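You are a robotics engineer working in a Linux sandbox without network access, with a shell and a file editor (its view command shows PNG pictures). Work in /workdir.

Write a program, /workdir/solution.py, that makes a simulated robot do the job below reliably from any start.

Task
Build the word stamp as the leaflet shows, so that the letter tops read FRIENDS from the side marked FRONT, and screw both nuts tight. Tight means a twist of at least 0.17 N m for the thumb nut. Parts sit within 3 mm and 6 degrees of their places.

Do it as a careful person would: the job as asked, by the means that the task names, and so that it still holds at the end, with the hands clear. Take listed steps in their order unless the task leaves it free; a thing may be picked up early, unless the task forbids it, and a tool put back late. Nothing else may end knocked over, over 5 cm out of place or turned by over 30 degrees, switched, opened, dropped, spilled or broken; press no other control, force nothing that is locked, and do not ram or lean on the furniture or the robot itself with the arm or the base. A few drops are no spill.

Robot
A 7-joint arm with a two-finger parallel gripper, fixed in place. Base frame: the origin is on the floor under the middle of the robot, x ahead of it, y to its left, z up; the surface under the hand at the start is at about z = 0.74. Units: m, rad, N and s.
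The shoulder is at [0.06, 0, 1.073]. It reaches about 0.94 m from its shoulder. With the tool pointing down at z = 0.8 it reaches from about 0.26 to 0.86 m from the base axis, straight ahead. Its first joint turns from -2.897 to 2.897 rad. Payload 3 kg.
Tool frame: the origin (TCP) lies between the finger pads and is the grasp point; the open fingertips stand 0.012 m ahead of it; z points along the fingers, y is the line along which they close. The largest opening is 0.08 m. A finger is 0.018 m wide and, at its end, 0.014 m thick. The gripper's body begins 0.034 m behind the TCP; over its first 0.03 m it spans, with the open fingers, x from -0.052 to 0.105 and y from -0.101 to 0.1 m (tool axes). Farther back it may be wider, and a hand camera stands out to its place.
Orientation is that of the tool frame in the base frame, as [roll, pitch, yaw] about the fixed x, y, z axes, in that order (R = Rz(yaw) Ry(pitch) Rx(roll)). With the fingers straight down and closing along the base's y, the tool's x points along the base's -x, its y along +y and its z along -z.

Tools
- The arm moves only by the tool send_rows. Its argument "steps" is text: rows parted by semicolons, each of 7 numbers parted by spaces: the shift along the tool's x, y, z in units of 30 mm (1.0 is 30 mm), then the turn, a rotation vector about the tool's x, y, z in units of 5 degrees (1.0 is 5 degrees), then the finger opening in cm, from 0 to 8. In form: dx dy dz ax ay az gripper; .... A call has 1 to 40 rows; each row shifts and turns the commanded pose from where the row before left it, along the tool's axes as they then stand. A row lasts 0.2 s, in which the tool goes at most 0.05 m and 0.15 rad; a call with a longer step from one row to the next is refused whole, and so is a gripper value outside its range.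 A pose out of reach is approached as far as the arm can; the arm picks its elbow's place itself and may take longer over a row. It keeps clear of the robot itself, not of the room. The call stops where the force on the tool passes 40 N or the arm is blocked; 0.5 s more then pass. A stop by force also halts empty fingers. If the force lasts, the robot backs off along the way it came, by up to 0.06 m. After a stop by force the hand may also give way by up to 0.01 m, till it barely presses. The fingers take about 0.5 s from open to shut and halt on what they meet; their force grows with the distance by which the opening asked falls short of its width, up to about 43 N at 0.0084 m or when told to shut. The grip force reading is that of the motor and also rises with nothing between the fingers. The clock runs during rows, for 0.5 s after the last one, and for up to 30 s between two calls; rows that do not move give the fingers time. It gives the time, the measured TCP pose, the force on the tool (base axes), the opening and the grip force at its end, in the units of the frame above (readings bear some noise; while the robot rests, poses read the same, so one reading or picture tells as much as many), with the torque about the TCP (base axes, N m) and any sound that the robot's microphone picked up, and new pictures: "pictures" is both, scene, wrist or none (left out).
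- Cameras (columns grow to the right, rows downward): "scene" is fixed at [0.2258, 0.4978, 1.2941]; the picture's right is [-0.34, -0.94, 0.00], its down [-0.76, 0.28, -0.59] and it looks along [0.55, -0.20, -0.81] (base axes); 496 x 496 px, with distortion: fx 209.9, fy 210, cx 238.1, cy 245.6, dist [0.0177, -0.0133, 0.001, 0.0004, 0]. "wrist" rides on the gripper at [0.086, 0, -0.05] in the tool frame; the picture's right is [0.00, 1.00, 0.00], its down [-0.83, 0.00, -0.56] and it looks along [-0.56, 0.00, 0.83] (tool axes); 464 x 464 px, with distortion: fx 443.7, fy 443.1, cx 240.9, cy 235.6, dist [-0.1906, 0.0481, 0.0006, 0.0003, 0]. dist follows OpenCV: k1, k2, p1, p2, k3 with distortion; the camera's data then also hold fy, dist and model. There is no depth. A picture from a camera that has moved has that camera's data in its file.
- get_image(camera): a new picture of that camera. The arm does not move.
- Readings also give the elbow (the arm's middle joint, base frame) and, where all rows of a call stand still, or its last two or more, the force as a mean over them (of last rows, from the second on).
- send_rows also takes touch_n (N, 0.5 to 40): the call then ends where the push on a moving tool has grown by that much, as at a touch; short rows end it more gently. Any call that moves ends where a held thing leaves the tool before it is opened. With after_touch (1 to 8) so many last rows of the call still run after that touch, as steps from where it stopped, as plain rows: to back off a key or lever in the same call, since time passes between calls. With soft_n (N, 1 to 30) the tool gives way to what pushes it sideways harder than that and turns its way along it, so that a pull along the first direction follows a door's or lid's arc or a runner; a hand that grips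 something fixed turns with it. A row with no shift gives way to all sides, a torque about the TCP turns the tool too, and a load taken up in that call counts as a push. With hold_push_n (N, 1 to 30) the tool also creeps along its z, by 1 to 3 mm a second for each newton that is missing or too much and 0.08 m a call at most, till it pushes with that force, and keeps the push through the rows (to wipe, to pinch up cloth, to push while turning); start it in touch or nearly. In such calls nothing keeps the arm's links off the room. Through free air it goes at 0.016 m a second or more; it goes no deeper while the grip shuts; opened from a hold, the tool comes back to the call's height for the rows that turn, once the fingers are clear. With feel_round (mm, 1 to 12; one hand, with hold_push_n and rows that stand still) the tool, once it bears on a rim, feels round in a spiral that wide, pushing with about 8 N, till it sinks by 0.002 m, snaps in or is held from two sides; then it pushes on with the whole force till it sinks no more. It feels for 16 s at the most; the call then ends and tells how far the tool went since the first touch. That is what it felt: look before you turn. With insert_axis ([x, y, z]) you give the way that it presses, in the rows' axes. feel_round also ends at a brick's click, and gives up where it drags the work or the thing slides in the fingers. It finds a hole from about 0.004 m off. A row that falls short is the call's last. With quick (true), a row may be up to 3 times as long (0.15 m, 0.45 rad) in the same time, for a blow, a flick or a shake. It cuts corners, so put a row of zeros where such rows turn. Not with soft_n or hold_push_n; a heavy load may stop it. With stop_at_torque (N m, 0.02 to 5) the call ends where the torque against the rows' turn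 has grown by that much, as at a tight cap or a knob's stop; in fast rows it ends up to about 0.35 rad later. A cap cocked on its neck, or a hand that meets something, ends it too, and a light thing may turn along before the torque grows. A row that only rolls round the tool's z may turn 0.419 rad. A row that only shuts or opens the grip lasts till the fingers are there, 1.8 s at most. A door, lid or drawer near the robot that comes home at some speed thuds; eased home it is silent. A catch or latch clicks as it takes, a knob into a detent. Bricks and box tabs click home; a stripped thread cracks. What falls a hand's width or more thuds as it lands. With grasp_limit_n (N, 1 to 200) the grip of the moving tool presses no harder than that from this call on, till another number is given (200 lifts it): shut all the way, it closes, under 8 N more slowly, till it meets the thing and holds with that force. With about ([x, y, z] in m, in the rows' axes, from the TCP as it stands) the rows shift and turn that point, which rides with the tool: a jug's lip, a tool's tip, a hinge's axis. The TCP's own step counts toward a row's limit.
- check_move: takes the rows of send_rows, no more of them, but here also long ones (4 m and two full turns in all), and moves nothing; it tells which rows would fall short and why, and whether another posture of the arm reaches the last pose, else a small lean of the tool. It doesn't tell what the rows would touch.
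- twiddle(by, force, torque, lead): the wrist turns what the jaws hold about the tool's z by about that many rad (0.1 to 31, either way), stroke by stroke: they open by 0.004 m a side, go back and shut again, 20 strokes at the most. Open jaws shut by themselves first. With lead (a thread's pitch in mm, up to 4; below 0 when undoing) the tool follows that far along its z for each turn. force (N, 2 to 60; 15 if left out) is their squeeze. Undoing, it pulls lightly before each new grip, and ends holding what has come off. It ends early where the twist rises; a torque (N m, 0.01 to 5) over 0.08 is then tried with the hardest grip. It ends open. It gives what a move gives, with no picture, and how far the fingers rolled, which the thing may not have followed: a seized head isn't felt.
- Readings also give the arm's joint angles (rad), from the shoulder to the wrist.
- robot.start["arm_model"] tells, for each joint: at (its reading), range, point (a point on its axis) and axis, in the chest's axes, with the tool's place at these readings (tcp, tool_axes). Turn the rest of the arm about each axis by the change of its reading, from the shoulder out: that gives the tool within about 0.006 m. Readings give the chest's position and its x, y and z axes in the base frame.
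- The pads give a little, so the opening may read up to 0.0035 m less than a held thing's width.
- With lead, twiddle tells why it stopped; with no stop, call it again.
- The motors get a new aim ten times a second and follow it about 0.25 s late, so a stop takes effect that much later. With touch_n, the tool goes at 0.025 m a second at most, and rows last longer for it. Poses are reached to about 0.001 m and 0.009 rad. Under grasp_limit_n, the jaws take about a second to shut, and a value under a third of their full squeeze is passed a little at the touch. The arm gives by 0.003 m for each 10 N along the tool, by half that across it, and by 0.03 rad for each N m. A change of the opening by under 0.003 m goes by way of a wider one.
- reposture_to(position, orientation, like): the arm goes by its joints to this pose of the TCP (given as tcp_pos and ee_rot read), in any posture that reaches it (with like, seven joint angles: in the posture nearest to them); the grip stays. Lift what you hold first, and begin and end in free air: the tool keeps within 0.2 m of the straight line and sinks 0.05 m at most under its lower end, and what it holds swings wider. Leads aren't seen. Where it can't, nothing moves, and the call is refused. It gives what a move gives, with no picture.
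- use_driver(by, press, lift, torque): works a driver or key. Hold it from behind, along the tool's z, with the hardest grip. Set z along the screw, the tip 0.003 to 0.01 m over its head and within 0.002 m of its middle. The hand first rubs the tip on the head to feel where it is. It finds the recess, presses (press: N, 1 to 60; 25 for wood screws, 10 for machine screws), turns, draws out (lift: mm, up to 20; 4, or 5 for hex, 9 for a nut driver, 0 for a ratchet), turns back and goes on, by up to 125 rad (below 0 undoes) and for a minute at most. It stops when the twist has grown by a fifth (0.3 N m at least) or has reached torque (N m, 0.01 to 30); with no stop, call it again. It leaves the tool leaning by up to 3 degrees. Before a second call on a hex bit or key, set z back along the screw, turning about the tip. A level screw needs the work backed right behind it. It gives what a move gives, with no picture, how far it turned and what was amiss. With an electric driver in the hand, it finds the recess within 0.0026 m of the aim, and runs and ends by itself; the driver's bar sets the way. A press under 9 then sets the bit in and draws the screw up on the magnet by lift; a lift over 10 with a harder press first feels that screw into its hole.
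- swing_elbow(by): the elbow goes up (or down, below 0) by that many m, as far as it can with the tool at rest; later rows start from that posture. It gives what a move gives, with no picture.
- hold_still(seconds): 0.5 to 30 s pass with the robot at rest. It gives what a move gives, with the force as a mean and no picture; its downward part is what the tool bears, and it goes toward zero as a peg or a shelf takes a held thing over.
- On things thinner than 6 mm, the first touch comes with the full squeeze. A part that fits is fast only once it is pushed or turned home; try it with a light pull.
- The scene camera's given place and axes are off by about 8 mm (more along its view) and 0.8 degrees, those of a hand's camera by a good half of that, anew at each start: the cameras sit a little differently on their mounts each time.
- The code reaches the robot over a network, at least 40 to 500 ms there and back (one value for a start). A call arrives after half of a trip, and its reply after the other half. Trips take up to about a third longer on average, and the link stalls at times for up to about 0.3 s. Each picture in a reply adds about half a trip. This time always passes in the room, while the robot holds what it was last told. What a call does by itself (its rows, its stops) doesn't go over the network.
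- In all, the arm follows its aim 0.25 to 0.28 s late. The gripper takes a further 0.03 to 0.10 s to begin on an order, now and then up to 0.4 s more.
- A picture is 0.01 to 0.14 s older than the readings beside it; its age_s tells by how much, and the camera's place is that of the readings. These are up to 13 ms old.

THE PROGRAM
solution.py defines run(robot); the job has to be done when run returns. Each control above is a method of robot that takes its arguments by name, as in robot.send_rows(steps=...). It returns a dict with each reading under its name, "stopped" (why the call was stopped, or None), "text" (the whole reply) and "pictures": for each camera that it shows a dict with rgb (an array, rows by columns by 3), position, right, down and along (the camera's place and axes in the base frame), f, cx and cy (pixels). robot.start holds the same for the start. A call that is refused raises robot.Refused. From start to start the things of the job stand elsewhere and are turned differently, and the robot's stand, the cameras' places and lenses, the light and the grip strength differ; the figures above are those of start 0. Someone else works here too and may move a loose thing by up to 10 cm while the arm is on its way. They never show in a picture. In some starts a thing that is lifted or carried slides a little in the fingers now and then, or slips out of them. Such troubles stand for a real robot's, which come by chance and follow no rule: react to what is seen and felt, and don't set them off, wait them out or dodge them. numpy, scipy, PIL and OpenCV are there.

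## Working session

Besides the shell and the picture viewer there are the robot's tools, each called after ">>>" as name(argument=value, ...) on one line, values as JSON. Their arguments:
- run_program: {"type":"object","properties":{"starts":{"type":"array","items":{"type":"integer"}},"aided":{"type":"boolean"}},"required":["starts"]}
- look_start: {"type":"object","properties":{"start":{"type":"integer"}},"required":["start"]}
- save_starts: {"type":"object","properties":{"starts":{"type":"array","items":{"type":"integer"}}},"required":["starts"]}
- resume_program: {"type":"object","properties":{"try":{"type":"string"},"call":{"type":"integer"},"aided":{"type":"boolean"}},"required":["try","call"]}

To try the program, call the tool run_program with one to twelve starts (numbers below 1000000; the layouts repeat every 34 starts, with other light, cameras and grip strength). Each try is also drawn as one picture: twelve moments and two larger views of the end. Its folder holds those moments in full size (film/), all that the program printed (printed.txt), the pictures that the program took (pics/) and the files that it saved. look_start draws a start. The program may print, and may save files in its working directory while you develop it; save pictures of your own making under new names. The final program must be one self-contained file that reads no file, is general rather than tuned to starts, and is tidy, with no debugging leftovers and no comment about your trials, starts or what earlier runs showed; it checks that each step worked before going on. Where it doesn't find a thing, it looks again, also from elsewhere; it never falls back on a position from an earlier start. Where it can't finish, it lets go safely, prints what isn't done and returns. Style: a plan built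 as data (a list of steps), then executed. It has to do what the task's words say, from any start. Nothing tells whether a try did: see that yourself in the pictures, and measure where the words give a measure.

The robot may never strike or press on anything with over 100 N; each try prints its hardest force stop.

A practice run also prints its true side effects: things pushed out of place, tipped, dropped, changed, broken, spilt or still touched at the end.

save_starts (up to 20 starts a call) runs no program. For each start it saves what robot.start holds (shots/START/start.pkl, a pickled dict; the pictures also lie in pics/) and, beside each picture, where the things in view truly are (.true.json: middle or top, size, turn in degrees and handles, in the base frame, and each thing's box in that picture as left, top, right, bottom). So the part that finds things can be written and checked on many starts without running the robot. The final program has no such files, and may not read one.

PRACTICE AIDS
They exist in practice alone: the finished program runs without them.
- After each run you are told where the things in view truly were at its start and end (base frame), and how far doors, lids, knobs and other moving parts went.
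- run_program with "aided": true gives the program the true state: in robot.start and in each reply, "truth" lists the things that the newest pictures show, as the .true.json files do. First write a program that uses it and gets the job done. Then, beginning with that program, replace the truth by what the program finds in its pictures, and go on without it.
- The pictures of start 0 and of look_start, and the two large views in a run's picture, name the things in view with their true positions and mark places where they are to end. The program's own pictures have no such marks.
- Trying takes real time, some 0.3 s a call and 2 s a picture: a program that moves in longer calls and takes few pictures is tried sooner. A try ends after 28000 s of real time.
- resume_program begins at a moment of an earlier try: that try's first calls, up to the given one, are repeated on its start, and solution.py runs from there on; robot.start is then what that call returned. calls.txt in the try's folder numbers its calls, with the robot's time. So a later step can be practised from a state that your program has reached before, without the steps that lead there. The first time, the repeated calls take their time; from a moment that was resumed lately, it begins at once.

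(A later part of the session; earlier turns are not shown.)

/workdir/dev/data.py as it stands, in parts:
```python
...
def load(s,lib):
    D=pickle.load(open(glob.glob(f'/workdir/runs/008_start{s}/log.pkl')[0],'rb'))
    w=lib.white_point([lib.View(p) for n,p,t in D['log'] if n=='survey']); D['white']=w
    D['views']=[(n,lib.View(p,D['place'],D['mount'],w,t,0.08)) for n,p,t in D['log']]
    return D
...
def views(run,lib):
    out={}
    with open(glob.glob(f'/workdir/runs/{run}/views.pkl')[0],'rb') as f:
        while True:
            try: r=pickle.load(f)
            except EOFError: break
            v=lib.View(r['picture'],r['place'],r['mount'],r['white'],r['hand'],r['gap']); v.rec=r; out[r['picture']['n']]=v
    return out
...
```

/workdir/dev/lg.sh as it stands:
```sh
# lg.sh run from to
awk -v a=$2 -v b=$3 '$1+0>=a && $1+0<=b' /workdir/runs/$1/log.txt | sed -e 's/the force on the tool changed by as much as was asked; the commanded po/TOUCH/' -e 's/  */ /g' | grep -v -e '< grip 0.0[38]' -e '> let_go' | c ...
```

```bash
cd /workdir; for s in 103 114 117 130; do echo == $s; grep -n "STOP" runs/013_start$s/log.txt | grep -v "as much as was asked" | sed -e 's/  */ /g' | cut -c1-250; done
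```

```text
== 103
174: 542.3 STOP send stopped in row 3: the held thing left the tool; the commanded pose is now the measured one at[-16.6 0.7 21.7 h0.1 t179.8] F[0.3, 0.1, 0.1] gap33.4
202: 590.6 STOP send stopped in row 3: the held thing left the tool; the commanded pose is now the measured one at[3.6 0.0 22.2 h-0.3 t179.9] F[0.8, -0.2, 0.0] gap33.2
230: 637.0 STOP send stopped in row 3: the held thing left the tool; the commanded pose is now the measured one at[22.7 0.5 19.9 h-0.0 t179.9] F[0.1, 0.5, 1.0] gap33.5
369: 859.4 STOP send stopped in row 10: it sank and bears again, or is held from two sides; the commanded pose at[-91.3 -1.3 51.5 h-90.1 t179.7] F[-0.3, -0.1, 1.5] gap20.4
399: 911.1 STOP send stopped in row 10: it sank and bears again, or is held from two sides; the commanded pose at[91.9 -1.3 51.1 h-90.1 t179.6] F[0.2, -0.5, -0.1] gap20.1
412: 923.3 STOP swing the force on the tool passed its limit at 40 N (the readings are from after the stop); the at[-84.8 0.7 61.3 h-89.9 t179.6] F[0.4, -1.3, -0.4] gap35.8
483: 1291.2 STOP send stopped in row 8: the torque grew by the amount asked; the commanded pose is now the measu at[-91.7 0.4 45.5 h-85.5 t179.8] F[-0.1, 0.8, -0.4] gap20.1
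515: 1379.4 STOP send stopped in row 5: the torque grew by the amount asked; the commanded pose is now the measu at[92.1 -0.4 44.8 h-65.5 t179.9] F[-0.4, 1.1, 0.6] gap19.8
531: 1413.2 STOP send stopped in row 2: the torque grew by the amount asked; the commanded pose is now the measu at[-91.2 0.3 44.8 h-47.7 t180.0] F[-0.4, 1.5, 1.0] gap20.6
547: 1452.3 STOP send stopped in row 6: the torque grew by the amount asked; the commanded pose is now the measu at[92.0 0.0 44.2 h-71.6 t180.0] F[-0.1, 0.2, 0.4] gap19.8
== 114
411: 1096.3 STOP send stopped in row 10: it sank and bears again, or is held from two sides; the commanded pose at[90.8 4.6 55.9 h-89.9 t179.8] F[0.3, -0.5, 0.2] gap19.8
420: 1123.0 STOP send stopped in row 10: it sank and bears again, or is held from two sides; the commanded pose at[92.4 8.1 43.3 h-89.9 t179.9] F[-0.8, -0.3, 2.1] gap19.8
453: 1199.7 STOP send stopped in row 10: it sank and bears again, or is held from two sides; the commanded pose at[91.7 -1.5 50.8 h-89.9 t179.8] F[0.8, -1.0, -0.1] gap20.0
477: 1287.6 STOP swing the force on the tool passed its limit at 40 N (the readings are from after the stop); the at[87.2 -0.6 60.7 h-90.0 t179.2] F[0.0, 0.1, -0.4] gap36.5
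538: 1615.2 STOP send stopped in row 6: the torque grew by the amount asked; the commanded pose is now the measu at[-92.1 0.2 44.6 h-71.9 t179.9] F[-0.4, 0.0, -0.6] gap19.9
570: 1713.1 STOP send stopped in row 9: the torque grew by the amount asked; the commanded pose is now the measu at[91.6 0.3 44.7 h-83.9 t179.8] F[0.7, -1.1, 1.1] gap20.0
586: 1759.4 STOP send stopped in row 7: the torque grew by the amount asked; the commanded pose is now the measu at[-91.2 0.6 45.4 h-72.7 t179.9] F[-0.1, 0.4, 0.0] gap19.7
602: 1807.8 STOP send stopped in row 13: the torque grew by the amount asked; the commanded pose is now the meas at[92.6 0.5 44.4 h-111.2 t179.9] F[0.0, 0.2, -0.8] gap19.6
== 117
150: 448.6 STOP send stopped in row 10: it sank and bears again, or is held from two sides; the commanded pose at[1.9 -1.3 12.2 h-0.4 t179.4] F[-0.3, 0.7, -1.0] gap23.6
352: 889.9 STOP send stopped in row 10: it sank and bears again, or is held from two sides; the commanded pose at[20.1 -1.1 43.2 h-0.2 t179.8] F[-0.1, 0.9, -0.2] gap19.6
382: 952.0 STOP send stopped in row 10: it sank and bears again, or is held from two sides; the commanded pose at[-92.6 -0.3 49.1 h-90.1 t179.9] F[0.3, -0.2, -0.1] gap19.5
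412: 1015.9 STOP send stopped in row 10: it sank and bears again, or is held from two sides; the commanded pose at[91.3 -2.7 49.5 h-90.1 t179.6] F[0.2, -1.1, 0.2] gap20.1
425: 1029.3 STOP swing the force on the tool passed its limit at 40 N (the readings are from after the stop); the at[-84.6 1.0 61.8 h-90.0 t179.5] F[0.7, 0.4, -0.4] gap35.4
496: 1428.1 STOP send stopped in row 6: the torque grew by the amount asked; the commanded pose is now the measu at[-92.4 -0.2 45.2 h-72.3 t179.9] F[0.2, 0.6, 0.6] gap19.5
528: 1525.0 STOP send stopped in row 12: the torque grew by the amount asked; the commanded pose is now the meas at[92.1 0.3 44.6 h-105.6 t179.9] F[-0.1, -0.5, -0.3] gap19.9
544: 1567.7 STOP send stopped in row 2: the torque grew by the amount asked; the commanded pose is now the measu at[-91.2 0.0 45.4 h-47.2 t179.9] F[-1.4, -0.9, 0.6] gap21.1
560: 1612.3 STOP send stopped in row 4: the torque grew by the amount asked; the commanded pose is now the measu at[91.9 -1.5 44.9 h-60.9 t179.8] F[1.3, 0.5, 0.3] gap19.5
== 130
107: 311.9 STOP swing the held thing left the tool; the commanded pose is now the measured one at[-48.7 9.9 117.2 h-16.7 t179.5] F[1.6, -1.2, 0.8] gap0.1
156: 445.8 STOP send stopped in row 1: the force on the tool passed its limit at 40 N (the readings are from af at[-17.4 -0.6 12.5 h-0.1 t180.0] F[-0.4, 0.5, 0.1] gap27.8
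379: 822.1 STOP send stopped in row 10: it sank and bears again, or is held from two sides; the commanded pose at[-92.3 -2.9 49.7 h-90.1 t179.7] F[-0.5, 0.2, 0.5] gap19.9
419: 920.8 STOP swing the held thing left the tool; the commanded pose is now the measured one at[173.3 -103.0 64.7 h-35.4 t165.0] F[0.1, 0.3, 1.6] gap0.1
465: 1049.3 STOP send stopped in row 10: it sank and bears again, or is held from two sides; the commanded pose at[91.3 -1.6 47.0 h-90.0 t179.4] F[0.1, -0.1, 0.6] gap19.8
583: 1484.7 STOP send stopped in row 11: the torque grew by the amount asked; the commanded pose is now the meas at[-92.2 0.8 42.8 h-101.3 t179.8] F[-0.7, 0.3, -0.2] gap19.8
```

```bash
cd /workdir; grep -h MOVED runs/013_start*/log.txt | head -0; for s in 103 104 105 106 108 113 114 117 119 129 130 132; do echo == $s; grep MOVED runs/013_start$s/log.txt | grep -v -E "$(echo 'xxxx')" | sed -e 's/  */ /g' | cut -c1-150 | head -12; done
```

```text
== 103
 354.9 MOVED orange letter peg T<-367.7 162.9 -10.4 y-38 t0> T<-361.6 -169.4 -19.4 y30 t0>
 492.6 MOVED yellow letter peg T<-4.0 -54.4 -11.4 y112 t0> T<-360.6 -169.5 -19.4 y-0 t0>
== 104
 612.9 MOVED blue letter peg T<100.4 -162.3 -29.6 y117 t90> T<-482.7 -209.3 -19.6 y-150 t0>
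 763.8 MOVED purple letter peg T<-241.0 164.2 -10.6 y-13 t0> T<-479.3 -209.6 -19.6 y30 t0>
== 105
 420.3 MOVED yellow letter peg T<66.9 -63.2 -10.8 y-23 t0> T<-138.1 -44.2 -15.8 y-0 t90>
 512.7 MOVED yellow letter peg T<-138.1 -44.2 -15.8 y-0 t90> T<-424.3 -201.6 -26.8 y-60 t90>
 579.5 MOVED yellow letter peg T<-424.3 -201.6 -26.8 y-60 t90> T<-320.2 -170.1 -19.8 y90 t0>
 687.3 MOVED green letter peg T<-421.5 130.4 -19.8 y-156 t0> T<-321.7 -124.4 -26.8 y9 t90>
 772.8 MOVED green letter peg T<-321.7 -124.4 -26.8 y9 t90> T<-338.8 -190.8 -26.8 y-15 t90>
 873.2 MOVED green letter peg T<-338.1 -190.1 -26.8 y-14 t90> T<-319.0 -169.7 -19.8 y90 t0>
 955.4 MOVED green letter peg T<0.5 -1.2 8.2 y-0 t0> T<0.5 -1.2 -0.8 y1 t0>
 1292.6 MOVED handle bar T<2.0 -2.5 34.2 y180 t0> T<-0.1 -0.3 35.2 y180 t2>
 1300.1 MOVED handle bar T<-0.1 -0.3 35.2 y180 t2> T<-0.1 -3.2 34.2 y180 t0>
== 106
 351.6 MOVED red letter peg T<58.0 -181.9 -19.5 y116 t180> T<185.1 -239.7 -26.5 y60 t90>
 412.9 MOVED red letter peg T<185.1 -239.7 -26.5 y60 t90> T<122.0 -168.8 -19.5 y-120 t0>
 656.1 MOVED green letter peg T<1.3 2.1 3.5 y0 t0> T<1.3 1.1 -0.5 y0 t0>
 827.4 MOVED purple letter peg T<-179.5 55.8 -10.5 y58 t0> T<121.7 -169.9 -19.5 y-150 t0>
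== 108
 540.9 MOVED purple letter peg T<-415.2 96.2 -19.8 y-180 t0> T<-398.8 -169.6 -19.8 y0 t0>
== 113
 548.6 MOVED green letter peg T<-240.8 -161.0 -27.8 y162 t73> T<-14.5 -162.6 -26.8 y-120 t90>
 618.2 MOVED green letter peg T<-14.5 -162.6 -26.8 y-120 t90> T<38.5 -210.1 -19.8 y-90 t0>
 952.8 MOVED handle bar T<328.4 -33.2 -13.8 y99 t0> T<128.8 -242.3 -22.8 y-149 t0>
== 114
 351.0 MOVED orange letter peg T<13.9 -178.3 -29.4 y-115 t90> T<-489.2 -226.7 -29.4 y60 t90>
 421.1 MOVED orange letter peg T<-489.2 -226.7 -29.4 y69 t90> T<-481.1 -210.8 -19.4 y30 t0>
 640.3 MOVED green letter peg T<0.8 -2.4 4.6 y-0 t0> T<0.8 -2.4 -0.4 y-0 t0>
 760.9 MOVED blue letter peg T<36.1 -51.1 -10.4 y1 t0> T<-479.1 -209.4 -19.4 y60 t0>
 1438.1 MOVED handle bar T<2.3 -0.8 34.6 y0 t0> T<-0.7 -0.8 34.6 y0 t0>
== 117
 355.2 MOVED orange letter peg T<-37.7 0.1 4.1 y-0 t0> T<-37.7 0.1 -0.9 y1 t0>
 513.4 MOVED teal letter peg T<-207.2 -158.3 -26.9 y160 t90> T<184.6 -240.4 -26.9 y-120 t90>
 580.6 MOVED teal letter peg T<184.6 -240.4 -26.9 y-120 t90> T<199.6 -251.5 -19.9 y-0 t0>
 744.5 MOVED purple letter peg T<-62.7 -77.1 -10.9 y-174 t0> T<200.9 -250.7 -19.9 y-150 t0>
== 119
 353.2 MOVED yellow letter peg T<-448.7 -122.0 -26.5 y27 t90> T<162.3 -170.6 -19.5 y60 t0>
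 468.1 MOVED green letter peg T<-424.5 83.9 -26.5 y105 t90> T<161.4 -169.3 -19.5 y60 t0>
== 129
 366.9 MOVED orange letter peg T<-423.0 -35.0 -29.6 y-76 t90> T<-422.5 -179.3 -29.6 y150 t90>
 436.7 MOVED orange letter peg T<-422.5 -179.3 -29.6 y144 t90> T<-438.8 -168.7 -19.6 y30 t0>
 570.7 MOVED yellow letter peg T<-430.2 135.4 -19.6 y-58 t1> T<-437.9 -169.4 -19.6 y0 t0>
== 130
 316.2 MOVED yellow letter peg T<-427.6 19.6 -20.0 y162 t0> T<-139.9 61.6 -19.0 y71 t73>
 396.3 MOVED yellow letter peg T<-139.9 61.6 -18.0 y71 t74> T<-397.8 -168.5 -21.0 y-90 t0>
 501.1 MOVED green letter peg T<-272.1 137.2 -11.0 y125 t0> T<-402.1 -166.9 -20.0 y-60 t0>
 582.1 MOVED green letter peg T<-0.1 0.9 9.0 y-1 t0> T<-0.1 0.9 -1.0 y1 t0>
 1416.1 MOVED handle bar T<0.2 -1.1 34.0 y0 t0> T<-0.5 -0.4 39.0 y0 t4>
 1507.9 MOVED handle bar T<-0.5 -0.1 39.0 y0 t4> T<-2.6 -0.8 43.0 y0 t8>
== 132
 343.2 MOVED yellow letter peg T<101.8 94.8 -10.6 y118 t0> T<-41.2 -168.5 -19.6 y-90 t0>
 679.4 MOVED handle bar T<241.4 80.0 -13.6 y-140 t0> T<-430.9 -208.7 -22.6 y180 t0>
 679.4 MOVED pink letter peg T<-273.6 -47.8 -11.6 y-0 t0> T<-294.1 -54.1 -8.6 y14 t90>
```

```bash
cd /workdir; sh dev/lg.sh 013_start113 385 560 210 | grep -v -E "< (grip|settle|fit_board)"; echo; sh dev/lg.sh 013_start130 425 470 200;  echo; sh dev/lg.sh 013_start114 1075 1160 200
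```

```text
 388.1 > inspect peg I 
 395.0 < shows peg I [-19.7 0.4 17.8 h0.0 t0.2] 1.0000 = True agree0.84 read0.9378 c[-19.8, 0.5, -0.6] T<-18.6 -0.0 -0.8 y-0 t0> 
 395.0 < inspect = -0.0002 
 395.0 < carry_out = True 
 395.0 > carry_out set peg E in its socket 
 395.0 < choose_hold peg E True = Hold(c6.1 w17 o31 fits0 rest0 [-0.0 -4.9 -5.4 h90.0 t125.0]) 
 395.0 > pick_up peg E Hold(c6.1 w17 o31 fits0 rest0 [-0.0 -4.9 -5.4 h90.0 t125.0]) 
 404.7 < shows peg E [-248.4 -182.6 -22.9 h163.4 t73.9] 0.5412 = True agree0.66 read0.3471 c[-243.4, -165.7, -28.0] T<-240.8 -161.0 -27.8 y162 t73> 
 404.7 < follow v53 peg E = [-248.4 -182.6 -22.9 h163.4 t73.9] c[-243.4, -165.7, -28.0] T<-240.8 -161.0 -27.8 y162 t73> 
 421.6 < shows peg E [-247.0 -178.0 -23.2 h161.3 t74.5] 0.8705 = True agree0.75 read0.8801 c[-241.3, -161.2, -28.1] T<-240.8 -161.0 -27.8 y162 t73> 
 421.6 < recognise (v54 v55) peg E [-247.3 -178.2 -23.0 h161.6 t73.9] = ([-247.0 -178.0 -23.2 h161.3 t74.5] 0.8705) c[-241.3, -161.2, -28.1] T<-240.8 -161.0 -27.8 y162 t73> 
 421.6 ! pick_up Trouble('the peg E is not where it was seen')
 421.6 PRINT set peg E in its socket: the peg E is not where it was seen
 421.6 < choose_hold peg E True = Hold(c8.1 w17 o31 fits0 rest0 [-0.0 -4.9 -5.4 h90.0 t125.0]) 
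 421.6 > pick_up peg E Hold(c8.1 w17 o31 fits0 rest0 [-0.0 -4.9 -5.4 h90.0 t125.0]) 
 439.6 < shows peg E [-248.6 -182.3 -23.5 h163.1 t74.5] 0.5647 = True agree0.66 read0.4182 c[-243.4, -165.4, -28.4] T<-240.8 -161.0 -27.8 y162 t73> 
 439.6 < follow v56 peg E = [-248.6 -182.3 -23.5 h163.1 t74.5] c[-243.4, -165.4, -28.4] T<-240.8 -161.0 -27.8 y162 t73> 
 456.3 < shows peg E [-247.0 -178.0 -22.9 h161.5 t73.8] 0.8929 = True agree0.75 read0.8882 c[-241.4, -161.3, -28.0] T<-240.8 -161.0 -27.8 y162 t73> 
 456.3 < recognise (v57 v58) peg E [-247.0 -178.0 -23.2 h161.3 t74.5] = ([-247.0 -178.0 -22.9 h161.5 t73.8] 0.8929) c[-241.4, -161.3, -28.0] T<-240.8 -161.0 -27.8 y162 t73> 
 456.3 ! pick_up Trouble('the peg E is not where it was seen')
 456.3 PRINT set peg E in its socket: the peg E is not where it was seen
 456.3 < choose_hold peg E True = Hold(c10.1 w17 o31 fits0 rest0 [-0.0 -4.9 -5.4 h90.0 t125.0]) 
 456.3 > pick_up peg E Hold(c10.1 w17 o31 fits0 rest0 [-0.0 -4.9 -5.4 h90.0 t125.0]) 
 474.3 < shows peg E [-248.4 -183.8 -23.0 h163.6 t73.8] 0.5882 = True agree0.65 read0.4567 c[-243.4, -166.9, -28.1] T<-240.8 -161.0 -27.8 y162 t73> 
 474.3 < follow v59 peg E = [-248.4 -183.8 -23.0 h163.6 t73.8] c[-243.4, -166.9, -28.1] T<-240.8 -161.0 -27.8 y162 t73> 
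 491.1 < shows peg E [-247.0 -178.1 -22.8 h161.5 t73.9] 0.9062 = True agree0.74 read0.8882 c[-241.4, -161.3, -27.9] T<-240.8 -161.0 -27.8 y162 t73> 
 491.1 < recognise (v60 v61) peg E [-247.0 -178.0 -22.9 h161.5 t73.8] = ([-247.0 -178.1 -22.8 h161.5 t73.9] 0.9062) c[-241.4, -161.3, -27.9] T<-240.8 -161.0 -27.8 y162 t73> 
 491.1 ! pick_up Trouble('the peg E is not where it was seen')
 491.1 PRINT set peg E in its socket: the peg E is not where it was seen
 491.1 < choose_hold peg E True = Hold(c11.1 w17 o31 fits0 rest90 [-0.0 -6.0 -8.8 h90.0 t90.0]) 
 491.1 > pick_up peg E Hold(c11.1 w17 o31 fits0 rest90 [-0.0 -6.0 -8.8 h90.0 t90.0]) 
 504.7 < shows peg E [-246.8 -178.1 -23.0 h161.9 t73.9] 0.9310 = True agree0.89 read0.8624 c[-241.3, -161.3, -28.1] T<-240.8 -161.0 -27.8 y162 t73> 
 504.7 < follow v62 peg E = [-246.8 -178.1 -23.0 h161.9 t73.9] c[-241.3, -161.3, -28.1] T<-240.8 -161.0 -27.8 y162 t73> 
 518.4 look v63 held c[-241.6, -161.4, -28.1] T<-240.8 -161.0 -27.8 y162 t73> [-247.0 -178.2 -23.1 h161.9 t74.2]
 520.6 < nudge (0 0 0.0200) 0.0050 = None at[-245.4 -167.4 -1.5 h-108.0 t164.1] F[0.6, 0.2, 0.1] gap17.0 
 522.6 > put_down 
 522.6 < spot_for peg E = [-0.0 -170.0 -27.1 h-120.0 t90.0] 
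 536.5 STOP send stopped in row 11: TOUCH at[-8.0 -166.3 -21.8 h-29.9 t179.9] F[0.0, 0.2, 1.9] gap17.0
 536.5 < nudge (0 0 -0.0165) 0.0015 touch_n=2 = stopped in row 11: TOUCH at[-8.0 -166.3 -21.8 h-29.9 t179.9] F[0.0, 0.2, 1.9] gap17.0 
 548.6 MOVED green letter peg T<-240.8 -161.0 -27.8 y162 t73> T<-14.5 -162.6 -26.8 y-120 t90>
 554.2 < shows peg E [0.6 -170.8 -27.3 h-119.6 t89.4] 0.7037 = True agree0.27 read0.6162 c[-15.4, -161.7, -27.5] T<-14.5 -162.6 -26.8 y-120 t90> 
 554.2 < recognise (v64 v65) peg E [-0.0 -170.0 -27.1 h-120.0 t90.0] = ([0.6 -170.8 -27.4 h-119.6 t90.0] 0.7037) c[-15.4, -161.7, -27.4] T<-14.5 -162.6 -26.8 y-120 t90> 
 554.2 < choose_hold peg E True = Hold(c6.8 w17 o31 fits0 rest0 [-0.0 -7.8 -4.3 h90.0 t120.0]) 
 554.2 > pick_up peg E Hold(c6.8 w17 o31 fits0 rest0 [-0.0 -7.8 -4.3 h90.0 t120.0]) 

 430.3 look v65 held c[-19.2, -0.0, 63.3] T<-18.9 0.1 65.0 y0 t0> [-19.1 -0.0 81.7 h-0.0 t0.1]
 430.3 < fit_board v65 0.0120 = ([-0.0 0.2 -0.0 h0.0 t0.0] 0.8228) T<-0.5 0.1 15.0 y0 t0> 
 437.9 < settle [-16.9 0.0 40.1 h-0.0 t180.0] = None at[-17.4 -0.3 39.0 h-0.1 t179.9] F[-1.2, 0.1, 0.6] gap23.4 
 438.7 look v66 held c[-19.9, -0.2, 25.9] T<-19.6 0.7 27.0 y0 t0> [-19.8 -0.1 44.3 h-0.1 t0.1]
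 438.7 < fit_board v66 0.0020 = ([0.0 -0.2 0.1 h0.0 t0.0] 0.7479) T<-0.5 -0.0 15.0 y0 t0> 
 440.6 < settle [-16.9 0.0 40.1 h-0.0 t180.0] = None at[-17.2 -0.1 39.6 h-0.1 t179.9] F[-0.4, 0.5, -0.2] gap23.4 
 444.1 < nudge (0 0 -0.0278) 0.0020 touch_n=3 = None at[-17.2 -0.7 12.8 h-0.1 t179.9] F[0.1, 0.1, 0.5] gap23.4 
 444.9 look v67 held c[-20.1, -0.5, -1.2] T<-20.3 0.2 0.0 y-0 t0> [-20.1 -0.4 17.2 h-0.1 t0.1]
 445.8 STOP send stopped in row 1: the force on the tool passed its limit at 40 N (the readings are from af at[-17.4 -0.6 12.5 h-0.1 t180.0] F[-0.4, 0.5, 0.1] gap27.8
 447.4 > inspect peg I 
 452.9 < fit_board v68 0.0120 = ([-0.0 0.0 0.4 h-0.0 t0.0] 0.9637) T<-0.5 0.2 15.0 y-0 t0> 
 452.9 < shows peg I [-19.3 0.2 17.8 h-0.0 t0.7] 1.0000 = True agree0.83 read0.9314 c[-19.4, 0.4, -0.6] T<-19.6 0.8 -1.0 y0 t0> 
 452.9 < inspect = -0.0002 
 452.9 < carry_out = True 
 452.9 > carry_out set peg E in its socket 
 452.9 < choose_hold peg E True = Hold(c4.4 w24 o38 fits0 rest0 [-0.5 0.0 -5.8 h180.0 t170.0]) 
 452.9 > pick_up peg E Hold(c4.4 w24 o38 fits0 rest0 [-0.5 0.0 -5.8 h180.0 t170.0]) 
 459.2 < shows peg E [-272.6 137.5 6.4 h126.2 t0.0] 0.8492 = True agree0.78 read0.8388 c[-272.6, 137.5, -12.0] T<-272.1 137.2 -12.0 y126 t0> 
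 459.2 < follow v69 peg E = [-272.6 137.5 6.4 h126.2 t0.0] c[-272.6, 137.5, -12.0] T<-272.1 137.2 -12.0 y126 t0> 
 465.1 < settle [-272.3 137.1 0.6 h-53.8 t170.0] = None at[-272.0 137.3 0.5 h-53.8 t170.0] F[0.3, 0.6, 0.1] gap37.8 
 466.5 < grip 0 = None at[-272.0 137.3 0.5 h-53.8 t170.0] F[-0.6, -0.4, -0.1] gap23.8 
 467.4 look v70 held c[-272.1, 137.9, -11.9] T<-272.1 137.2 -11.0 y125 t0> [-272.1 137.9 6.5 h126.2 t0.1]
 469.1 < nudge (0 0 0.0200) 0.0050 = None at[-272.3 136.9 20.5 h-53.8 t170.0] F[0.1, 0.3, 0.1] gap23.7 

 1078.5 look v116 held c[91.5, 0.3, 92.4] T<91.6 2.5 92.6 y156 t0> [91.5 0.3 99.9 h29.8 t0.1]
 1078.5 < fit_board v116 0.0120 = ([-0.4 0.5 -1.1 h-0.2 t0.0] 0.7952) T<-0.4 -3.3 15.6 y-0 t0> 
 1082.5 < settle [92.0 0.8 68.8 h-90.0 t180.0] = None at[92.0 0.8 69.0 h-89.9 t179.9] F[0.4, 0.6, -0.3] gap19.8 
 1083.6 look v117 held c[92.1, -0.2, 60.9] T<92.0 2.3 61.6 y156 t0> [92.1 -0.2 68.4 h30.1 t0.1]
 1083.6 < fit_board v117 0.0020 = ([-0.3 -0.8 -0.0 h0.1 t0.0] 0.6131) T<-0.0 -3.8 15.6 y0 t0> 
 1088.3 < settle [92.0 0.8 68.8 h-90.0 t180.0] = None at[91.9 0.5 68.8 h-89.9 t179.8] F[0.1, -0.2, -0.2] gap19.8 
 1090.6 STOP send stopped in row 7: TOUCHs at[91.7 1.6 61.0 h-90.0 t179.9] F[-0.1, 0.4, 0.8] gap19.8
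 1090.6 < nudge (0 0 -0.0200) 0.0020 touch_n=3 = stopped in row 7: TOUCHs at[91.7 1.6 61.0 h-90.0 t179.9] F[-0.1, 0.4, 0.8] gap19.8 
 1096.3 STOP send stopped in row 10: it sank and bears again, or is held from two sides; the commanded pose at[90.8 4.6 55.9 h-89.9 t179.8] F[0.3, -0.5, 0.2] gap19.8
 1096.3 < feel 0.0040 = None at[90.8 4.6 55.9 h-89.9 t179.8] F[0.3, -0.5, 0.2] gap19.8 
 1097.7 < nudge (0 0 0.0150) = None at[90.7 4.2 71.0 h-89.9 t179.8] F[0.0, 0.3, -0.5] gap19.8 
 1099.9 < settle [92.0 0.8 68.8 h-90.0 t180.0] = None at[92.3 0.6 69.7 h-89.9 t179.8] F[-0.2, 0.1, -0.7] gap19.8 
 1101.0 look v118 held c[92.2, 0.4, 61.7] T<92.3 2.0 62.6 y157 t0> [92.2 0.4 69.2 h30.1 t0.2]
 1101.0 < fit_board v118 0.0020 = ([0.0 1.1 -0.0 h-0.1 t0.0] 0.5412) T<0.3 -3.0 15.6 y-0 t0> 
 1108.4 < settle [92.0 0.8 68.8 h-90.0 t180.0] = None at[91.8 -0.1 68.3 h-90.0 t179.8] F[0.4, 0.1, -0.4] gap19.8 
 1110.4 STOP send stopped in row 6: TOUCHs at[92.1 0.5 61.0 h-89.9 t179.8] F[-0.1, 0.4, 0.9] gap19.8
 1110.4 < nudge (0 0 -0.0200) 0.0020 touch_n=3 = stopped in row 6: TOUCHs at[92.1 0.5 61.0 h-89.9 t179.8] F[-0.1, 0.4, 0.9] gap19.8 
 1123.0 STOP send stopped in row 10: it sank and bears again, or is held from two sides; the commanded pose at[92.4 8.1 43.3 h-89.9 t179.9] F[-0.8, -0.3, 2.1] gap19.8
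 1123.0 < feel 0.0040 = None at[92.4 8.1 43.3 h-89.9 t179.9] F[-0.8, -0.3, 2.1] gap19.8 
 1124.1 look v119 held c[92.5, 6.7, 35.0] T<92.2 8.9 35.6 y157 t0> [92.5 6.7 42.5 h30.1 t0.1]
 1128.0 > inspect right nut 
 1132.8 < fit_board v120 0.0120 = ([0.1 -2.5 0.1 h-0.1 t0.0] 0.9195) T<0.2 -4.2 15.6 y0 t0> 
 1132.8 < shows right nut [91.8 -0.1 42.3 h30.0 t0.1] 0.3214 = False agree-0.54 readNone c[91.8, -0.1, 34.8] T<92.1 11.6 35.6 y156 t0> 
 1136.9 < fit_board v121 0.0120 = ([0.0 -0.1 -0.0 h-0.0 t0.0] 0.7589) T<0.2 -1.6 15.6 y0 t0> 
 1136.9 < shows right nut [91.8 0.1 42.6 h30.0 t0.1] 0.2182 = False agree-0.53 readNone c[91.8, 0.1, 35.1] T<92.1 11.8 35.6 y156 t0> 
 1142.1 < fit_board v122 0.0120 = ([-0.2 0.2 -0.2 h0.0 t0.0] 0.8308) T<0.1 -1.5 15.6 y0 t0> 
 1142.1 < shows right nut [91.4 -0.5 43.1 h30.0 t0.2] 0.1818 = False agree-0.52 readNone c[91.4, -0.5, 35.6] T<92.3 11.5 35.6 y156 t0> 
 1152.8 < shows right nut [92.1 12.2 42.6 h-86.9 t1.9] 0.9664 = True agree0.67 readNone c[92.0, 12.4, 35.1] T<92.3 11.5 35.6 y156 t0> 
 1152.8 < recognise (v123 v124) right nut [92.0 0.0 49.0 h30.0 t0.0] = ([92.0 12.3 42.6 h-86.9 t0.0] 0.9664) c[92.0, 12.3, 35.1] T<92.3 11.5 35.6 y156 t0> 
 1152.8 < choose_hold right nut True = Hold(c0.6 w22 o36 fits1 rest0 [0.0 0.0 3.0 h180.0 t180.0]) 
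 1152.8 > pick_up right nut Hold(c0.6 w22 o36 fits1 rest0 [0.0 0.0 3.0 h180.0 t180.0]) 
```

```bash
cd /workdir; sh dev/lg.sh 013_start132 620 760 210 | grep -v -E "< (grip|settle|fit_board)"; cat dev/show.py; ls runs/013_start132/ runs/013_start132/film
```

```text
 620.5 < shows peg R [-39.0 0.0 17.3 h0.0 t0.3] 1.0000 = True agree0.86 read0.9302 c[-39.1, 0.1, -1.1] T<-39.2 0.5 -0.6 y-0 t0> 
 620.5 < inspect = -0.0007 
 620.5 > inspect peg I 
 623.1 < shows peg I [-19.3 0.1 17.5 h0.0 t0.4] 1.0000 = True agree0.87 read0.9228 c[-19.4, 0.2, -0.9] T<-19.6 0.7 -0.6 y-0 t0> 
 623.1 < inspect = -0.0005 
 623.1 > inspect peg E 
 625.6 < shows peg E [-0.4 0.2 17.5 h-0.0 t0.3] 0.9792 = True agree0.82 read0.8914 c[-0.5, 0.2, -0.9] T<-0.6 1.3 -0.6 y-0 t0> 
 625.6 < inspect = -0.0005 
 625.6 > inspect peg N 
 628.2 < shows peg N [19.6 0.2 17.4 h0.0 t0.4] 1.0000 = True agree0.65 read0.9144 c[19.5, 0.1, -1.0] T<19.1 1.1 -0.6 y-0 t0> 
 628.2 < inspect = -0.0006 
 628.2 > inspect peg D 
 630.7 < shows peg D [38.8 -0.1 16.8 h0.0 t0.2] 1.0000 = True agree0.84 read0.9267 c[38.7, -0.1, -1.6] T<38.5 0.5 -0.6 y-0 t0> 
 630.7 < inspect = -0.0012 
 630.7 > inspect peg S 
 633.4 < shows peg S [58.7 -0.2 17.2 h0.1 t0.1] 0.9455 = True agree0.84 read0.8922 c[58.7, -0.2, -1.2] T<58.1 0.5 -0.6 y1 t0> 
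 633.4 < inspect = -0.0008 
 633.4 < carry_out = True 
 633.4 > carry_out lay the handle bar over the studs 
 633.4 < choose_hold handle bar True = Hold(c4.6 w20 o34 fits0 rest0 [-30.5 0.0 24.0 h-0.0 t170.0]) 
 633.4 > pick_up handle bar Hold(c4.6 w20 o34 fits0 rest0 [-30.5 0.0 24.0 h-0.0 t170.0]) 
 643.0 < shows handle bar [241.9 78.9 -30.0 h40.1 t0.0] 0.8893 = True agree0.87 readNone c[241.9, 78.9, -14.0] T<242.1 79.3 -13.6 y-140 t0> 
 643.0 < follow v88 handle bar = [241.9 78.9 -30.0 h40.1 t0.0] c[241.9, 78.9, -14.0] T<242.1 79.3 -13.6 y-140 t0> 
 651.4 look v89 held c[242.2, 79.1, -14.0] T<241.4 80.0 -13.6 y-140 t0> [242.2 79.1 -30.0 h40.2 t0.1]
 653.2 < nudge (0 0 0.0200) 0.0050 = None at[218.8 59.7 13.9 h40.2 t170.1] F[-0.4, 0.2, 0.0] gap26.9 
 654.6 > put_down 
 654.6 < spot_for handle bar = [-440.0 -210.0 -39.0 h0.0 t0.0] 
 668.3 STOP send stopped in row 8: TOUCHs at[-472.1 -210.1 -10.0 h-0.1 t169.9] F[-1.0, 0.4, 1.2] gap19.4
 668.3 < nudge (0 0 -0.0165) 0.0015 touch_n=2 = stopped in row 8: TOUCHs at[-472.1 -210.1 -10.0 h-0.1 t169.9] F[-1.0, 0.4, 1.2] gap19.4 
 679.4 MOVED handle bar T<241.4 80.0 -13.6 y-140 t0> T<-430.9 -208.7 -22.6 y180 t0>
 679.4 MOVED pink letter peg T<-273.6 -47.8 -11.6 y-0 t0> T<-294.1 -54.1 -8.6 y14 t90>
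 684.5 < shows handle bar [-430.5 -209.9 -39.2 h0.1 t0.7] 0.8143 = True agree0.88 readNone c[-430.5, -210.1, -23.2] T<-430.9 -208.7 -22.6 y180 t0> 
 684.5 < recognise (v90 v91) handle bar [-440.0 -210.0 -39.0 h0.0 t0.0] = ([-430.5 -210.0 -39.2 h0.1 t0.0] 0.8143) c[-430.5, -210.0, -23.2] T<-430.9 -208.7 -22.6 y180 t0> 
 684.5 < choose_hold handle bar True = Hold(c0.0 w20 o34 fits1 rest0 [22.0 0.0 25.0 h-0.0 t180.0]) 
 684.5 > pick_up handle bar Hold(c0.0 w20 o34 fits1 rest0 [22.0 0.0 25.0 h-0.0 t180.0]) 
 692.1 < shows handle bar [-431.6 -209.9 -39.5 h0.1 t0.0] 0.8922 = True agree0.96 readNone c[-431.6, -209.9, -23.5] T<-430.9 -208.7 -22.6 y180 t0> 
 692.1 < follow v92 handle bar = [-431.6 -209.9 -39.5 h0.1 t0.0] c[-431.6, -209.9, -23.5] T<-430.9 -208.7 -22.6 y180 t0> 
 703.1 look v93 held c[-431.5, -210.3, -23.7] T<-430.2 -209.4 -22.6 y180 t0> [-431.5 -210.3 -39.7 h-0.2 t0.0]
 704.9 < nudge (0 0 0.0200) 0.0050 = None at[-409.5 -210.3 4.8 h-0.2 t179.8] F[-0.9, 0.3, -1.8] gap19.7 
 706.5 > insert 
 711.2 look v94 held c[0.6, -0.2, 101.5] T<2.2 1.3 102.4 y180 t0> [0.6 -0.2 85.5 h-0.1 t0.1]
 715.4 look v95 held c[0.6, 0.3, 69.0] T<1.8 1.9 70.4 y180 t0> [0.6 0.3 53.0 h-0.1 t0.1]
 725.8 STOP send stopped in row 18: TOUCH at[22.2 -0.3 42.3 h-0.2 t179.6] F[-1.1, 0.6, 0.7] gap19.7
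 725.8 < nudge (0 0 -0.0360) 0.0020 touch_n=3 = stopped in row 18: TOUCH at[22.2 -0.3 42.3 h-0.2 t179.6] F[-1.1, 0.6, 0.7] gap19.7 
 726.6 look v96 held c[0.1, -0.2, 33.2] T<0.9 1.2 34.4 y180 t0> [0.1 -0.2 17.2 h-0.2 t0.4]
 729.9 > inspect handle bar 
 735.6 < shows handle bar [1.2 0.1 17.0 h-0.2 t1.9] 0.9596 = True agree0.72 readNone c[1.1, -0.4, 33.0] T<0.9 0.9 34.4 y180 t0> 
 735.6 < inspect = -0.0010 
 735.6 < carry_out = True 
 735.6 > carry_out put the left nut on its stud 
 735.6 < choose_hold left nut True = Hold(c0.4 w22 o36 fits1 rest0 [0.0 0.0 0.0 h-15.0 t180.0]) 
 735.6 > pick_up left nut Hold(c0.4 w22 o36 fits1 rest0 [0.0 0.0 0.0 h-15.0 t180.0]) 
 744.6 < shows left nut [199.2 -40.6 -14.4 h-160.8 t0.0] 0.7500 = True agree0.95 readNone c[199.2, -40.6, -21.9] T<199.6 -39.6 -22.6 y180 t0> 
 744.6 < follow v98 left nut = [199.2 -40.6 -14.4 h-160.8 t0.0] c[199.2, -40.6, -21.9] T<199.6 -39.6 -22.6 y180 t0> 
 755.6 look v99 held c[199.3, -40.9, -22.1] T<200.3 -40.4 -21.6 y180 t0> [199.4 -40.9 -14.6 h-160.8 t0.5]
 757.4 < nudge (0 0 0.0200) 0.0050 = None at[200.0 -41.9 4.8 h-175.8 t179.5] F[-0.2, -0.1, -0.9] gap21.2 
 758.9 > insert 
import sys; sys.path.insert(0,'/workdir/dev')
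import lib,data
ims=[]
for a in sys.argv[2:]:
    run,ns=a.split(':'); V=data.views(run,lib); ims+=[data.bgr(V[int(n)]) for n in ns.split(',')]
data.sheet(ims,int(sys.argv[1]))
runs/013_start132/:
calls.txt
film
film.png
log.txt
pics
printed.txt
solution.py
views.pkl

runs/013_start132/film:
00_0s.png
01_40s.png
02_88s.png
03_141s.png
04_210s.png
05_295s.png
06_457s.png
07_626s.png
08_774s.png
09_988s.png
10_1260s.png
11_1406s.png
```

View /workdir/runs/013_start132/film.png

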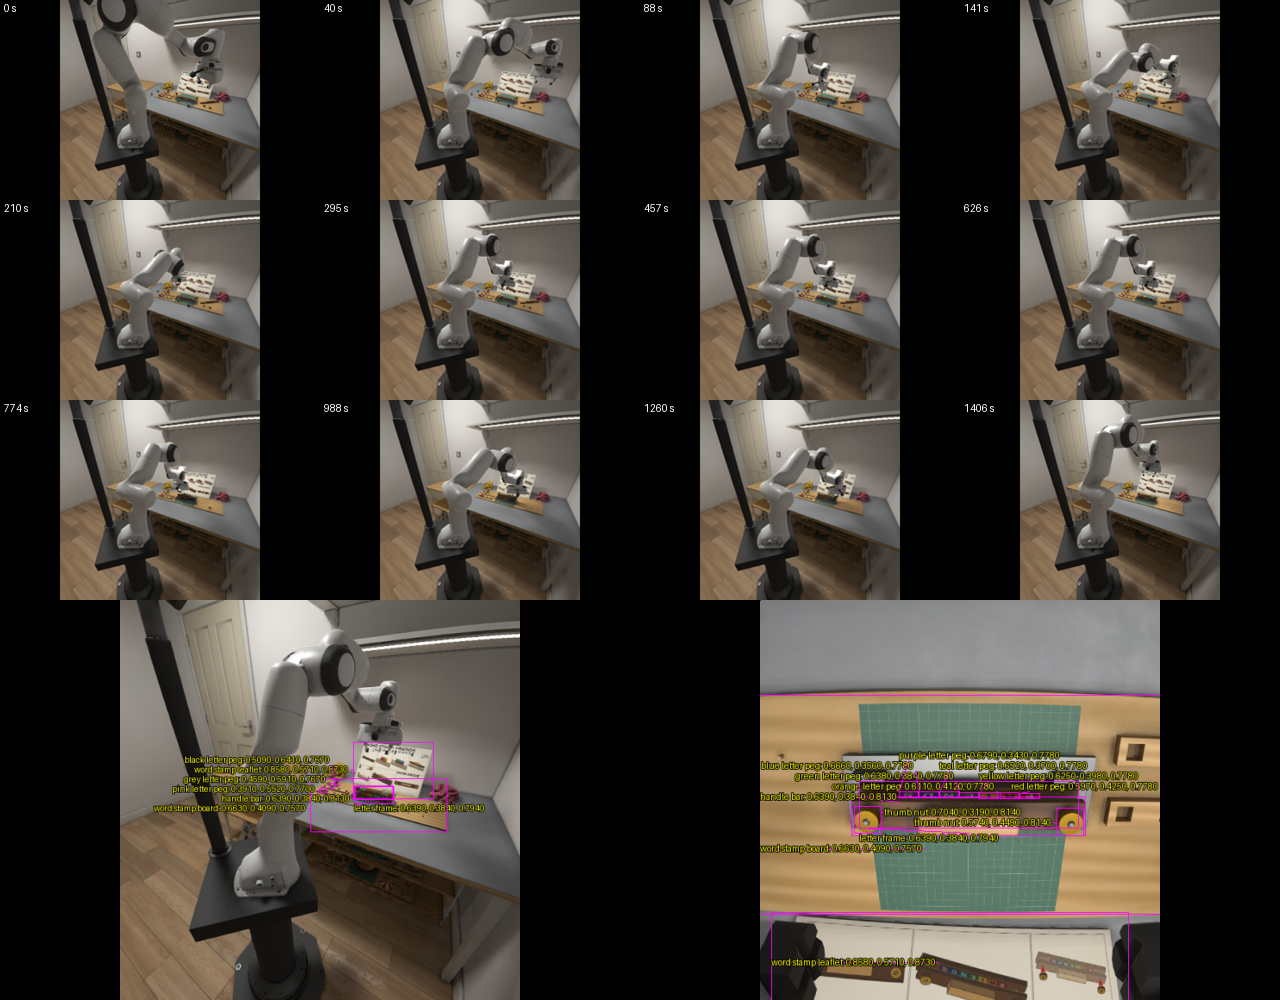

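```bash
cd /workdir/dev; cat data.py; python3 - <<'E'
import pickle,numpy as np
f=open('/workdir/runs/013_start132/views.pkl','rb')
n=0
while True:
    try: r=pickle.load(f)
    except EOFError: break
    n+=1
    t=[t for t in r['truth'] or [] if t['name'].startswith('pink')]
    if t: print(n,r['time'],r['why'],t[0]['centre'],t[0].get('yaw'),t[0].get('tilt'))
E
sed -n '/65[0-9]\.[0-9]/p' /workdir/runs/013_start132/calls.txt | cut -c1-300 | head -20; head -5 /workdir/runs/013_start132/calls.txt | cut -c1-200
```

```text
import sys,pickle,time,glob; sys.path.insert(0,'/workdir/dev')
import numpy as np, cv2
np.set_printoptions(suppress=True,linewidth=200)
def load(s,lib):
    D=pickle.load(open(glob.glob(f'/workdir/runs/008_start{s}/log.pkl')[0],'rb'))
    w=lib.white_point([lib.View(p) for n,p,t in D['log'] if n=='survey']); D['white']=w
    D['views']=[(n,lib.View(p,D['place'],D['mount'],w,t,0.08)) for n,p,t in D['log']]
    return D
STARTS=(8,10,38,45,49,51,52,56)
def draw(lib,v,pieces,T,half=0.035,size=230,text='',centre=None):
    c=v.project(lib.apply(T,pieces[0].box[0][:3,3]) if centre is None else centre); r=half*v.scale(T[:3,3]); k=size/2/r
    M=np.array([[k,0,size/2-k*c[0]],[0,k,size/2-k*c[1]]])
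    im=cv2.warpAffine(np.clip(v.rgb[...,::-1],0,255).astype(np.uint8),M,(size,size),flags=cv2.INTER_CUBIC)
    for piece,pts,px,ac,rim in lib.visible_edges(v,pieces,T,[]):
        for p in px: cv2.circle(im,tuple((M@[*p,1]).round().astype(int).tolist()),1,(255,255,0),-1)
    cv2.putText(im,text,(2,12),0,0.4,(0,255,255),1)
    return im
def sheet(ims,cols,out='/workdir/dev/a.png'):
    ims=list(ims)
    while len(ims)%cols: ims.append(ims[0]*0)
    cv2.imwrite(out,np.vstack([np.hstack(ims[i:i+cols]) for i in range(0,len(ims),cols)]))
def views(run,lib):
    out={}
    with open(glob.glob(f'/workdir/runs/{run}/views.pkl')[0],'rb') as f:
        while True:
            try: r=pickle.load(f)
            except EOFError: break
            v=lib.View(r['picture'],r['place'],r['mount'],r['white'],r['hand'],r['gap']); v.rec=r; out[r['picture']['n']]=v
    return out
def bgr(v,text=None,size=None):
    im=np.ascontiguousarray(v.picture['rgb'][...,::-1]).astype(np.uint8)
    cv2.putText(im,str(v.picture.get('n')) if text is None else text,(4,18),0,0.6,(0,255,255),2)
    return im if size is None else cv2.resize(im,(size,size),interpolation=cv2.INTER_AREA)
2 11.2 look_at [0.41, 0.542, 0.767] -45.0 0
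3 12.1 find_frame [0.41, 0.542, 0.767] -45.0 0
4 17.3 look_at [0.41, 0.542, 0.767] -45.0 0
5 20.7 look_at [0.41, 0.542, 0.767] -45.0 0
6 25.7 look_at [0.41, 0.542, 0.767] -45.0 0
7 30.4 look_at [1.081, 0.315, 0.766] None None
8 34.0 look_at [0.41, 0.542, 0.767] -45.0 0
10 43.4 look_at [1.081, 0.315, 0.766] None None
11 46.5 look_at [0.41, 0.542, 0.767] -45.0 0
12 49.3 look_at [0.41, 0.542, 0.767] -45.0 0
13 52.6 look_at [0.41, 0.542, 0.767] -45.0 0
14 57.1 look_at [0.41, 0.542, 0.767] -45.0 0
15 62.5 look_at [0.41, 0.542, 0.767] -45.0 0
16 67.8 look_at [0.41, 0.542, 0.767] -45.0 0
17 76.2 look_at [0.41, 0.542, 0.767] -45.0 0
18 81.2 look_at [0.41, 0.542, 0.767] -45.0 0
19 88.4 look_at [0.41, 0.542, 0.767] -45.0 0
20 93.4 look_at [0.41, 0.542, 0.767] -45.0 0
21 101.9 look_at [0.41, 0.542, 0.767] -45.0 0
22 107.0 look_at [0.41, 0.542, 0.767] -45.0 0
23 113.3 look_at [0.41, 0.542, 0.767] -45.0 0
24 118.4 look_at [0.41, 0.542, 0.767] -45.0 0
25 127.1 look_at [0.41, 0.542, 0.767] -45.0 0
26 132.2 look_at [0.41, 0.542, 0.767] -45.0 0
27 141.4 look_at [1.081, 0.315, 0.766] None None
28 145.8 look_at [1.081, 0.315, 0.766] None None
29 151.7 look_at [1.081, 0.315, 0.766] None None
30 157.1 look_at [1.081, 0.315, 0.766] None None
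31 165.3 look_at [1.081, 0.315, 0.766] None None
32 170.5 look_at [1.081, 0.315, 0.766] None None
33 178.4 look_at [1.081, 0.315, 0.766] None None
34 183.0 look_at [1.081, 0.315, 0.766] None None
35 194.2 pick_up [0.41, 0.542, 0.767] -45.0 0
36 205.2 pick_up [0.41, 0.542, 0.767] -45.0 0
37 215.2 insert [0.41, 0.542, 0.767] -45.0 0
38 220.6 insert [0.41, 0.542, 0.767] -45.0 0
39 229.2 insert [0.41, 0.542, 0.767] -45.0 0
40 238.5 look_at [0.41, 0.542, 0.767] -45.0 0
41 246.4 pick_up [0.41, 0.542, 0.767] -45.0 0
42 253.0 pick_up [0.41, 0.542, 0.767] -45.0 0
43 264.5 insert [0.41, 0.542, 0.767] -45.0 0
44 273.4 insert [0.41, 0.542, 0.767] -45.0 0
45 283.7 insert [0.41, 0.542, 0.767] -45.0 0
46 292.7 look_at [0.41, 0.542, 0.767] -45.0 0
47 299.9 pick_up [1.081, 0.315, 0.766] None None
48 309.1 pick_up [1.081, 0.315, 0.766] None None
49 343.2 look_at [0.41, 0.542, 0.767] -45.0 0
50 348.1 look_at [0.41, 0.542, 0.767] -45.0 0
51 358.8 pick_up [0.41, 0.542, 0.767] -45.0 0
52 369.7 pick_up [0.41, 0.542, 0.767] -45.0 0
53 377.2 insert [0.41, 0.542, 0.767] -45.0 0
54 386.3 insert [0.41, 0.542, 0.767] -45.0 0
55 391.9 insert [0.41, 0.542, 0.767] -45.0 0
56 401.0 look_at [0.41, 0.542, 0.767] -45.0 0
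57 410.6 pick_up [0.41, 0.542, 0.767] -45.0 0
58 421.6 pick_up [0.41, 0.542, 0.767] -45.0 0
59 428.7 insert [0.41, 0.542, 0.767] -45.0 0
60 437.8 insert [0.41, 0.542, 0.767] -45.0 0
61 444.6 insert [0.41, 0.542, 0.767] -45.0 0
62 454.0 look_at [0.41, 0.542, 0.767] -45.0 0
63 463.1 pick_up [0.41, 0.542, 0.767] -45.0 0
64 470.6 pick_up [0.41, 0.542, 0.767] -45.0 0
65 481.4 insert [0.41, 0.542, 0.767] -45.0 0
66 486.1 insert [0.41, 0.542, 0.767] -45.0 0
67 492.7 insert [0.41, 0.542, 0.767] -45.0 0
68 502.5 look_at [0.41, 0.542, 0.767] -45.0 0
69 509.9 pick_up [0.41, 0.542, 0.767] -45.0 0
70 519.1 pick_up [0.41, 0.542, 0.767] -45.0 0
71 528.3 insert [0.41, 0.542, 0.767] -45.0 0
72 533.7 insert [0.41, 0.542, 0.767] -45.0 0
73 548.7 insert [0.41, 0.542, 0.767] -45.0 0
74 558.1 look_at [0.41, 0.542, 0.767] -45.0 0
75 564.7 pick_up [0.41, 0.542, 0.767] -45.0 0
76 575.7 pick_up [0.41, 0.542, 0.767] -45.0 0
77 586.9 insert [0.41, 0.542, 0.767] -45.0 0
78 595.8 insert [0.41, 0.542, 0.767] -45.0 0
79 604.5 insert [0.41, 0.542, 0.767] -45.0 0
80 613.6 look_at [0.41, 0.542, 0.767] -45.0 0
81 617.8 look_at [0.41, 0.542, 0.767] -45.0 0
82 620.5 look_at [0.41, 0.542, 0.767] -45.0 0
83 623.1 look_at [0.41, 0.542, 0.767] -45.0 0
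84 625.6 look_at [0.41, 0.542, 0.767] -45.0 0
85 628.2 look_at [0.41, 0.542, 0.767] -45.0 0
86 630.7 look_at [0.41, 0.542, 0.767] -45.0 0
87 633.4 look_at [0.41, 0.542, 0.767] -45.0 0
88 643.0 pick_up [1.081, 0.315, 0.766] None None
89 651.4 pick_up [1.081, 0.315, 0.766] None None
90 679.4 look_at [0.391, 0.552, 0.77] -31.0 90
91 684.5 look_at [0.391, 0.552, 0.77] -31.0 90
92 692.1 pick_up [0.391, 0.552, 0.77] -31.0 90
93 703.1 pick_up [0.391, 0.552, 0.77] -31.0 90
94 711.2 insert [0.391, 0.552, 0.77] -31.0 90
95 715.4 insert [0.391, 0.552, 0.77] -31.0 90
96 726.6 insert [0.391, 0.552, 0.77] -30.0 90
97 735.6 look_at [0.391, 0.552, 0.77] -30.0 90
98 744.6 pick_up [1.081, 0.315, 0.766] None None
99 755.6 pick_up [1.081, 0.315, 0.766] None None
100 764.3 insert [0.391, 0.552, 0.77] -30.0 90
101 771.2 insert [0.391, 0.552, 0.77] -30.0 90
102 785.4 insert [0.391, 0.552, 0.77] -30.0 90
103 792.5 look_at [0.391, 0.552, 0.77] -30.0 90
104 801.7 pick_up [1.081, 0.315, 0.766] None None
105 812.6 pick_up [1.081, 0.315, 0.766] None None
106 819.9 insert [1.081, 0.315, 0.766] None None
107 824.1 insert [1.081, 0.315, 0.766] None None
108 837.8 insert [1.081, 0.315, 0.766] None None
109 845.0 look_at [0.391, 0.552, 0.77] -30.0 90
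110 919.7 look_at [0.391, 0.552, 0.77] -30.0 90
111 995.1 look_at [0.391, 0.552, 0.77] -30.0 90
112 1066.2 look_at [0.391, 0.552, 0.77] -30.0 90
113 1138.8 look_at [0.391, 0.552, 0.77] -30.0 90
114 1241.6 look_at [0.391, 0.552, 0.77] -30.0 90
115 1335.0 look_at [0.391, 0.552, 0.77] -30.0 90
116 1368.5 look_at [0.391, 0.552, 0.77] -30.0 90
117 1402.7 look_at [0.391, 0.552, 0.77] -30.0 90
118 1405.8 look_at [0.391, 0.552, 0.77] -30.0 90
353 650.5 s send_rows
354 651.4 s send_rows
355 653.2 s send_rows
356 654.6 s send_rows
357 657.3 s reposture_to
1 0.9 s send_rows
2 1.1 s get_image
3 10.3 s reposture_to
4 11.2 s send_rows
5 12.1 s send_rows
```

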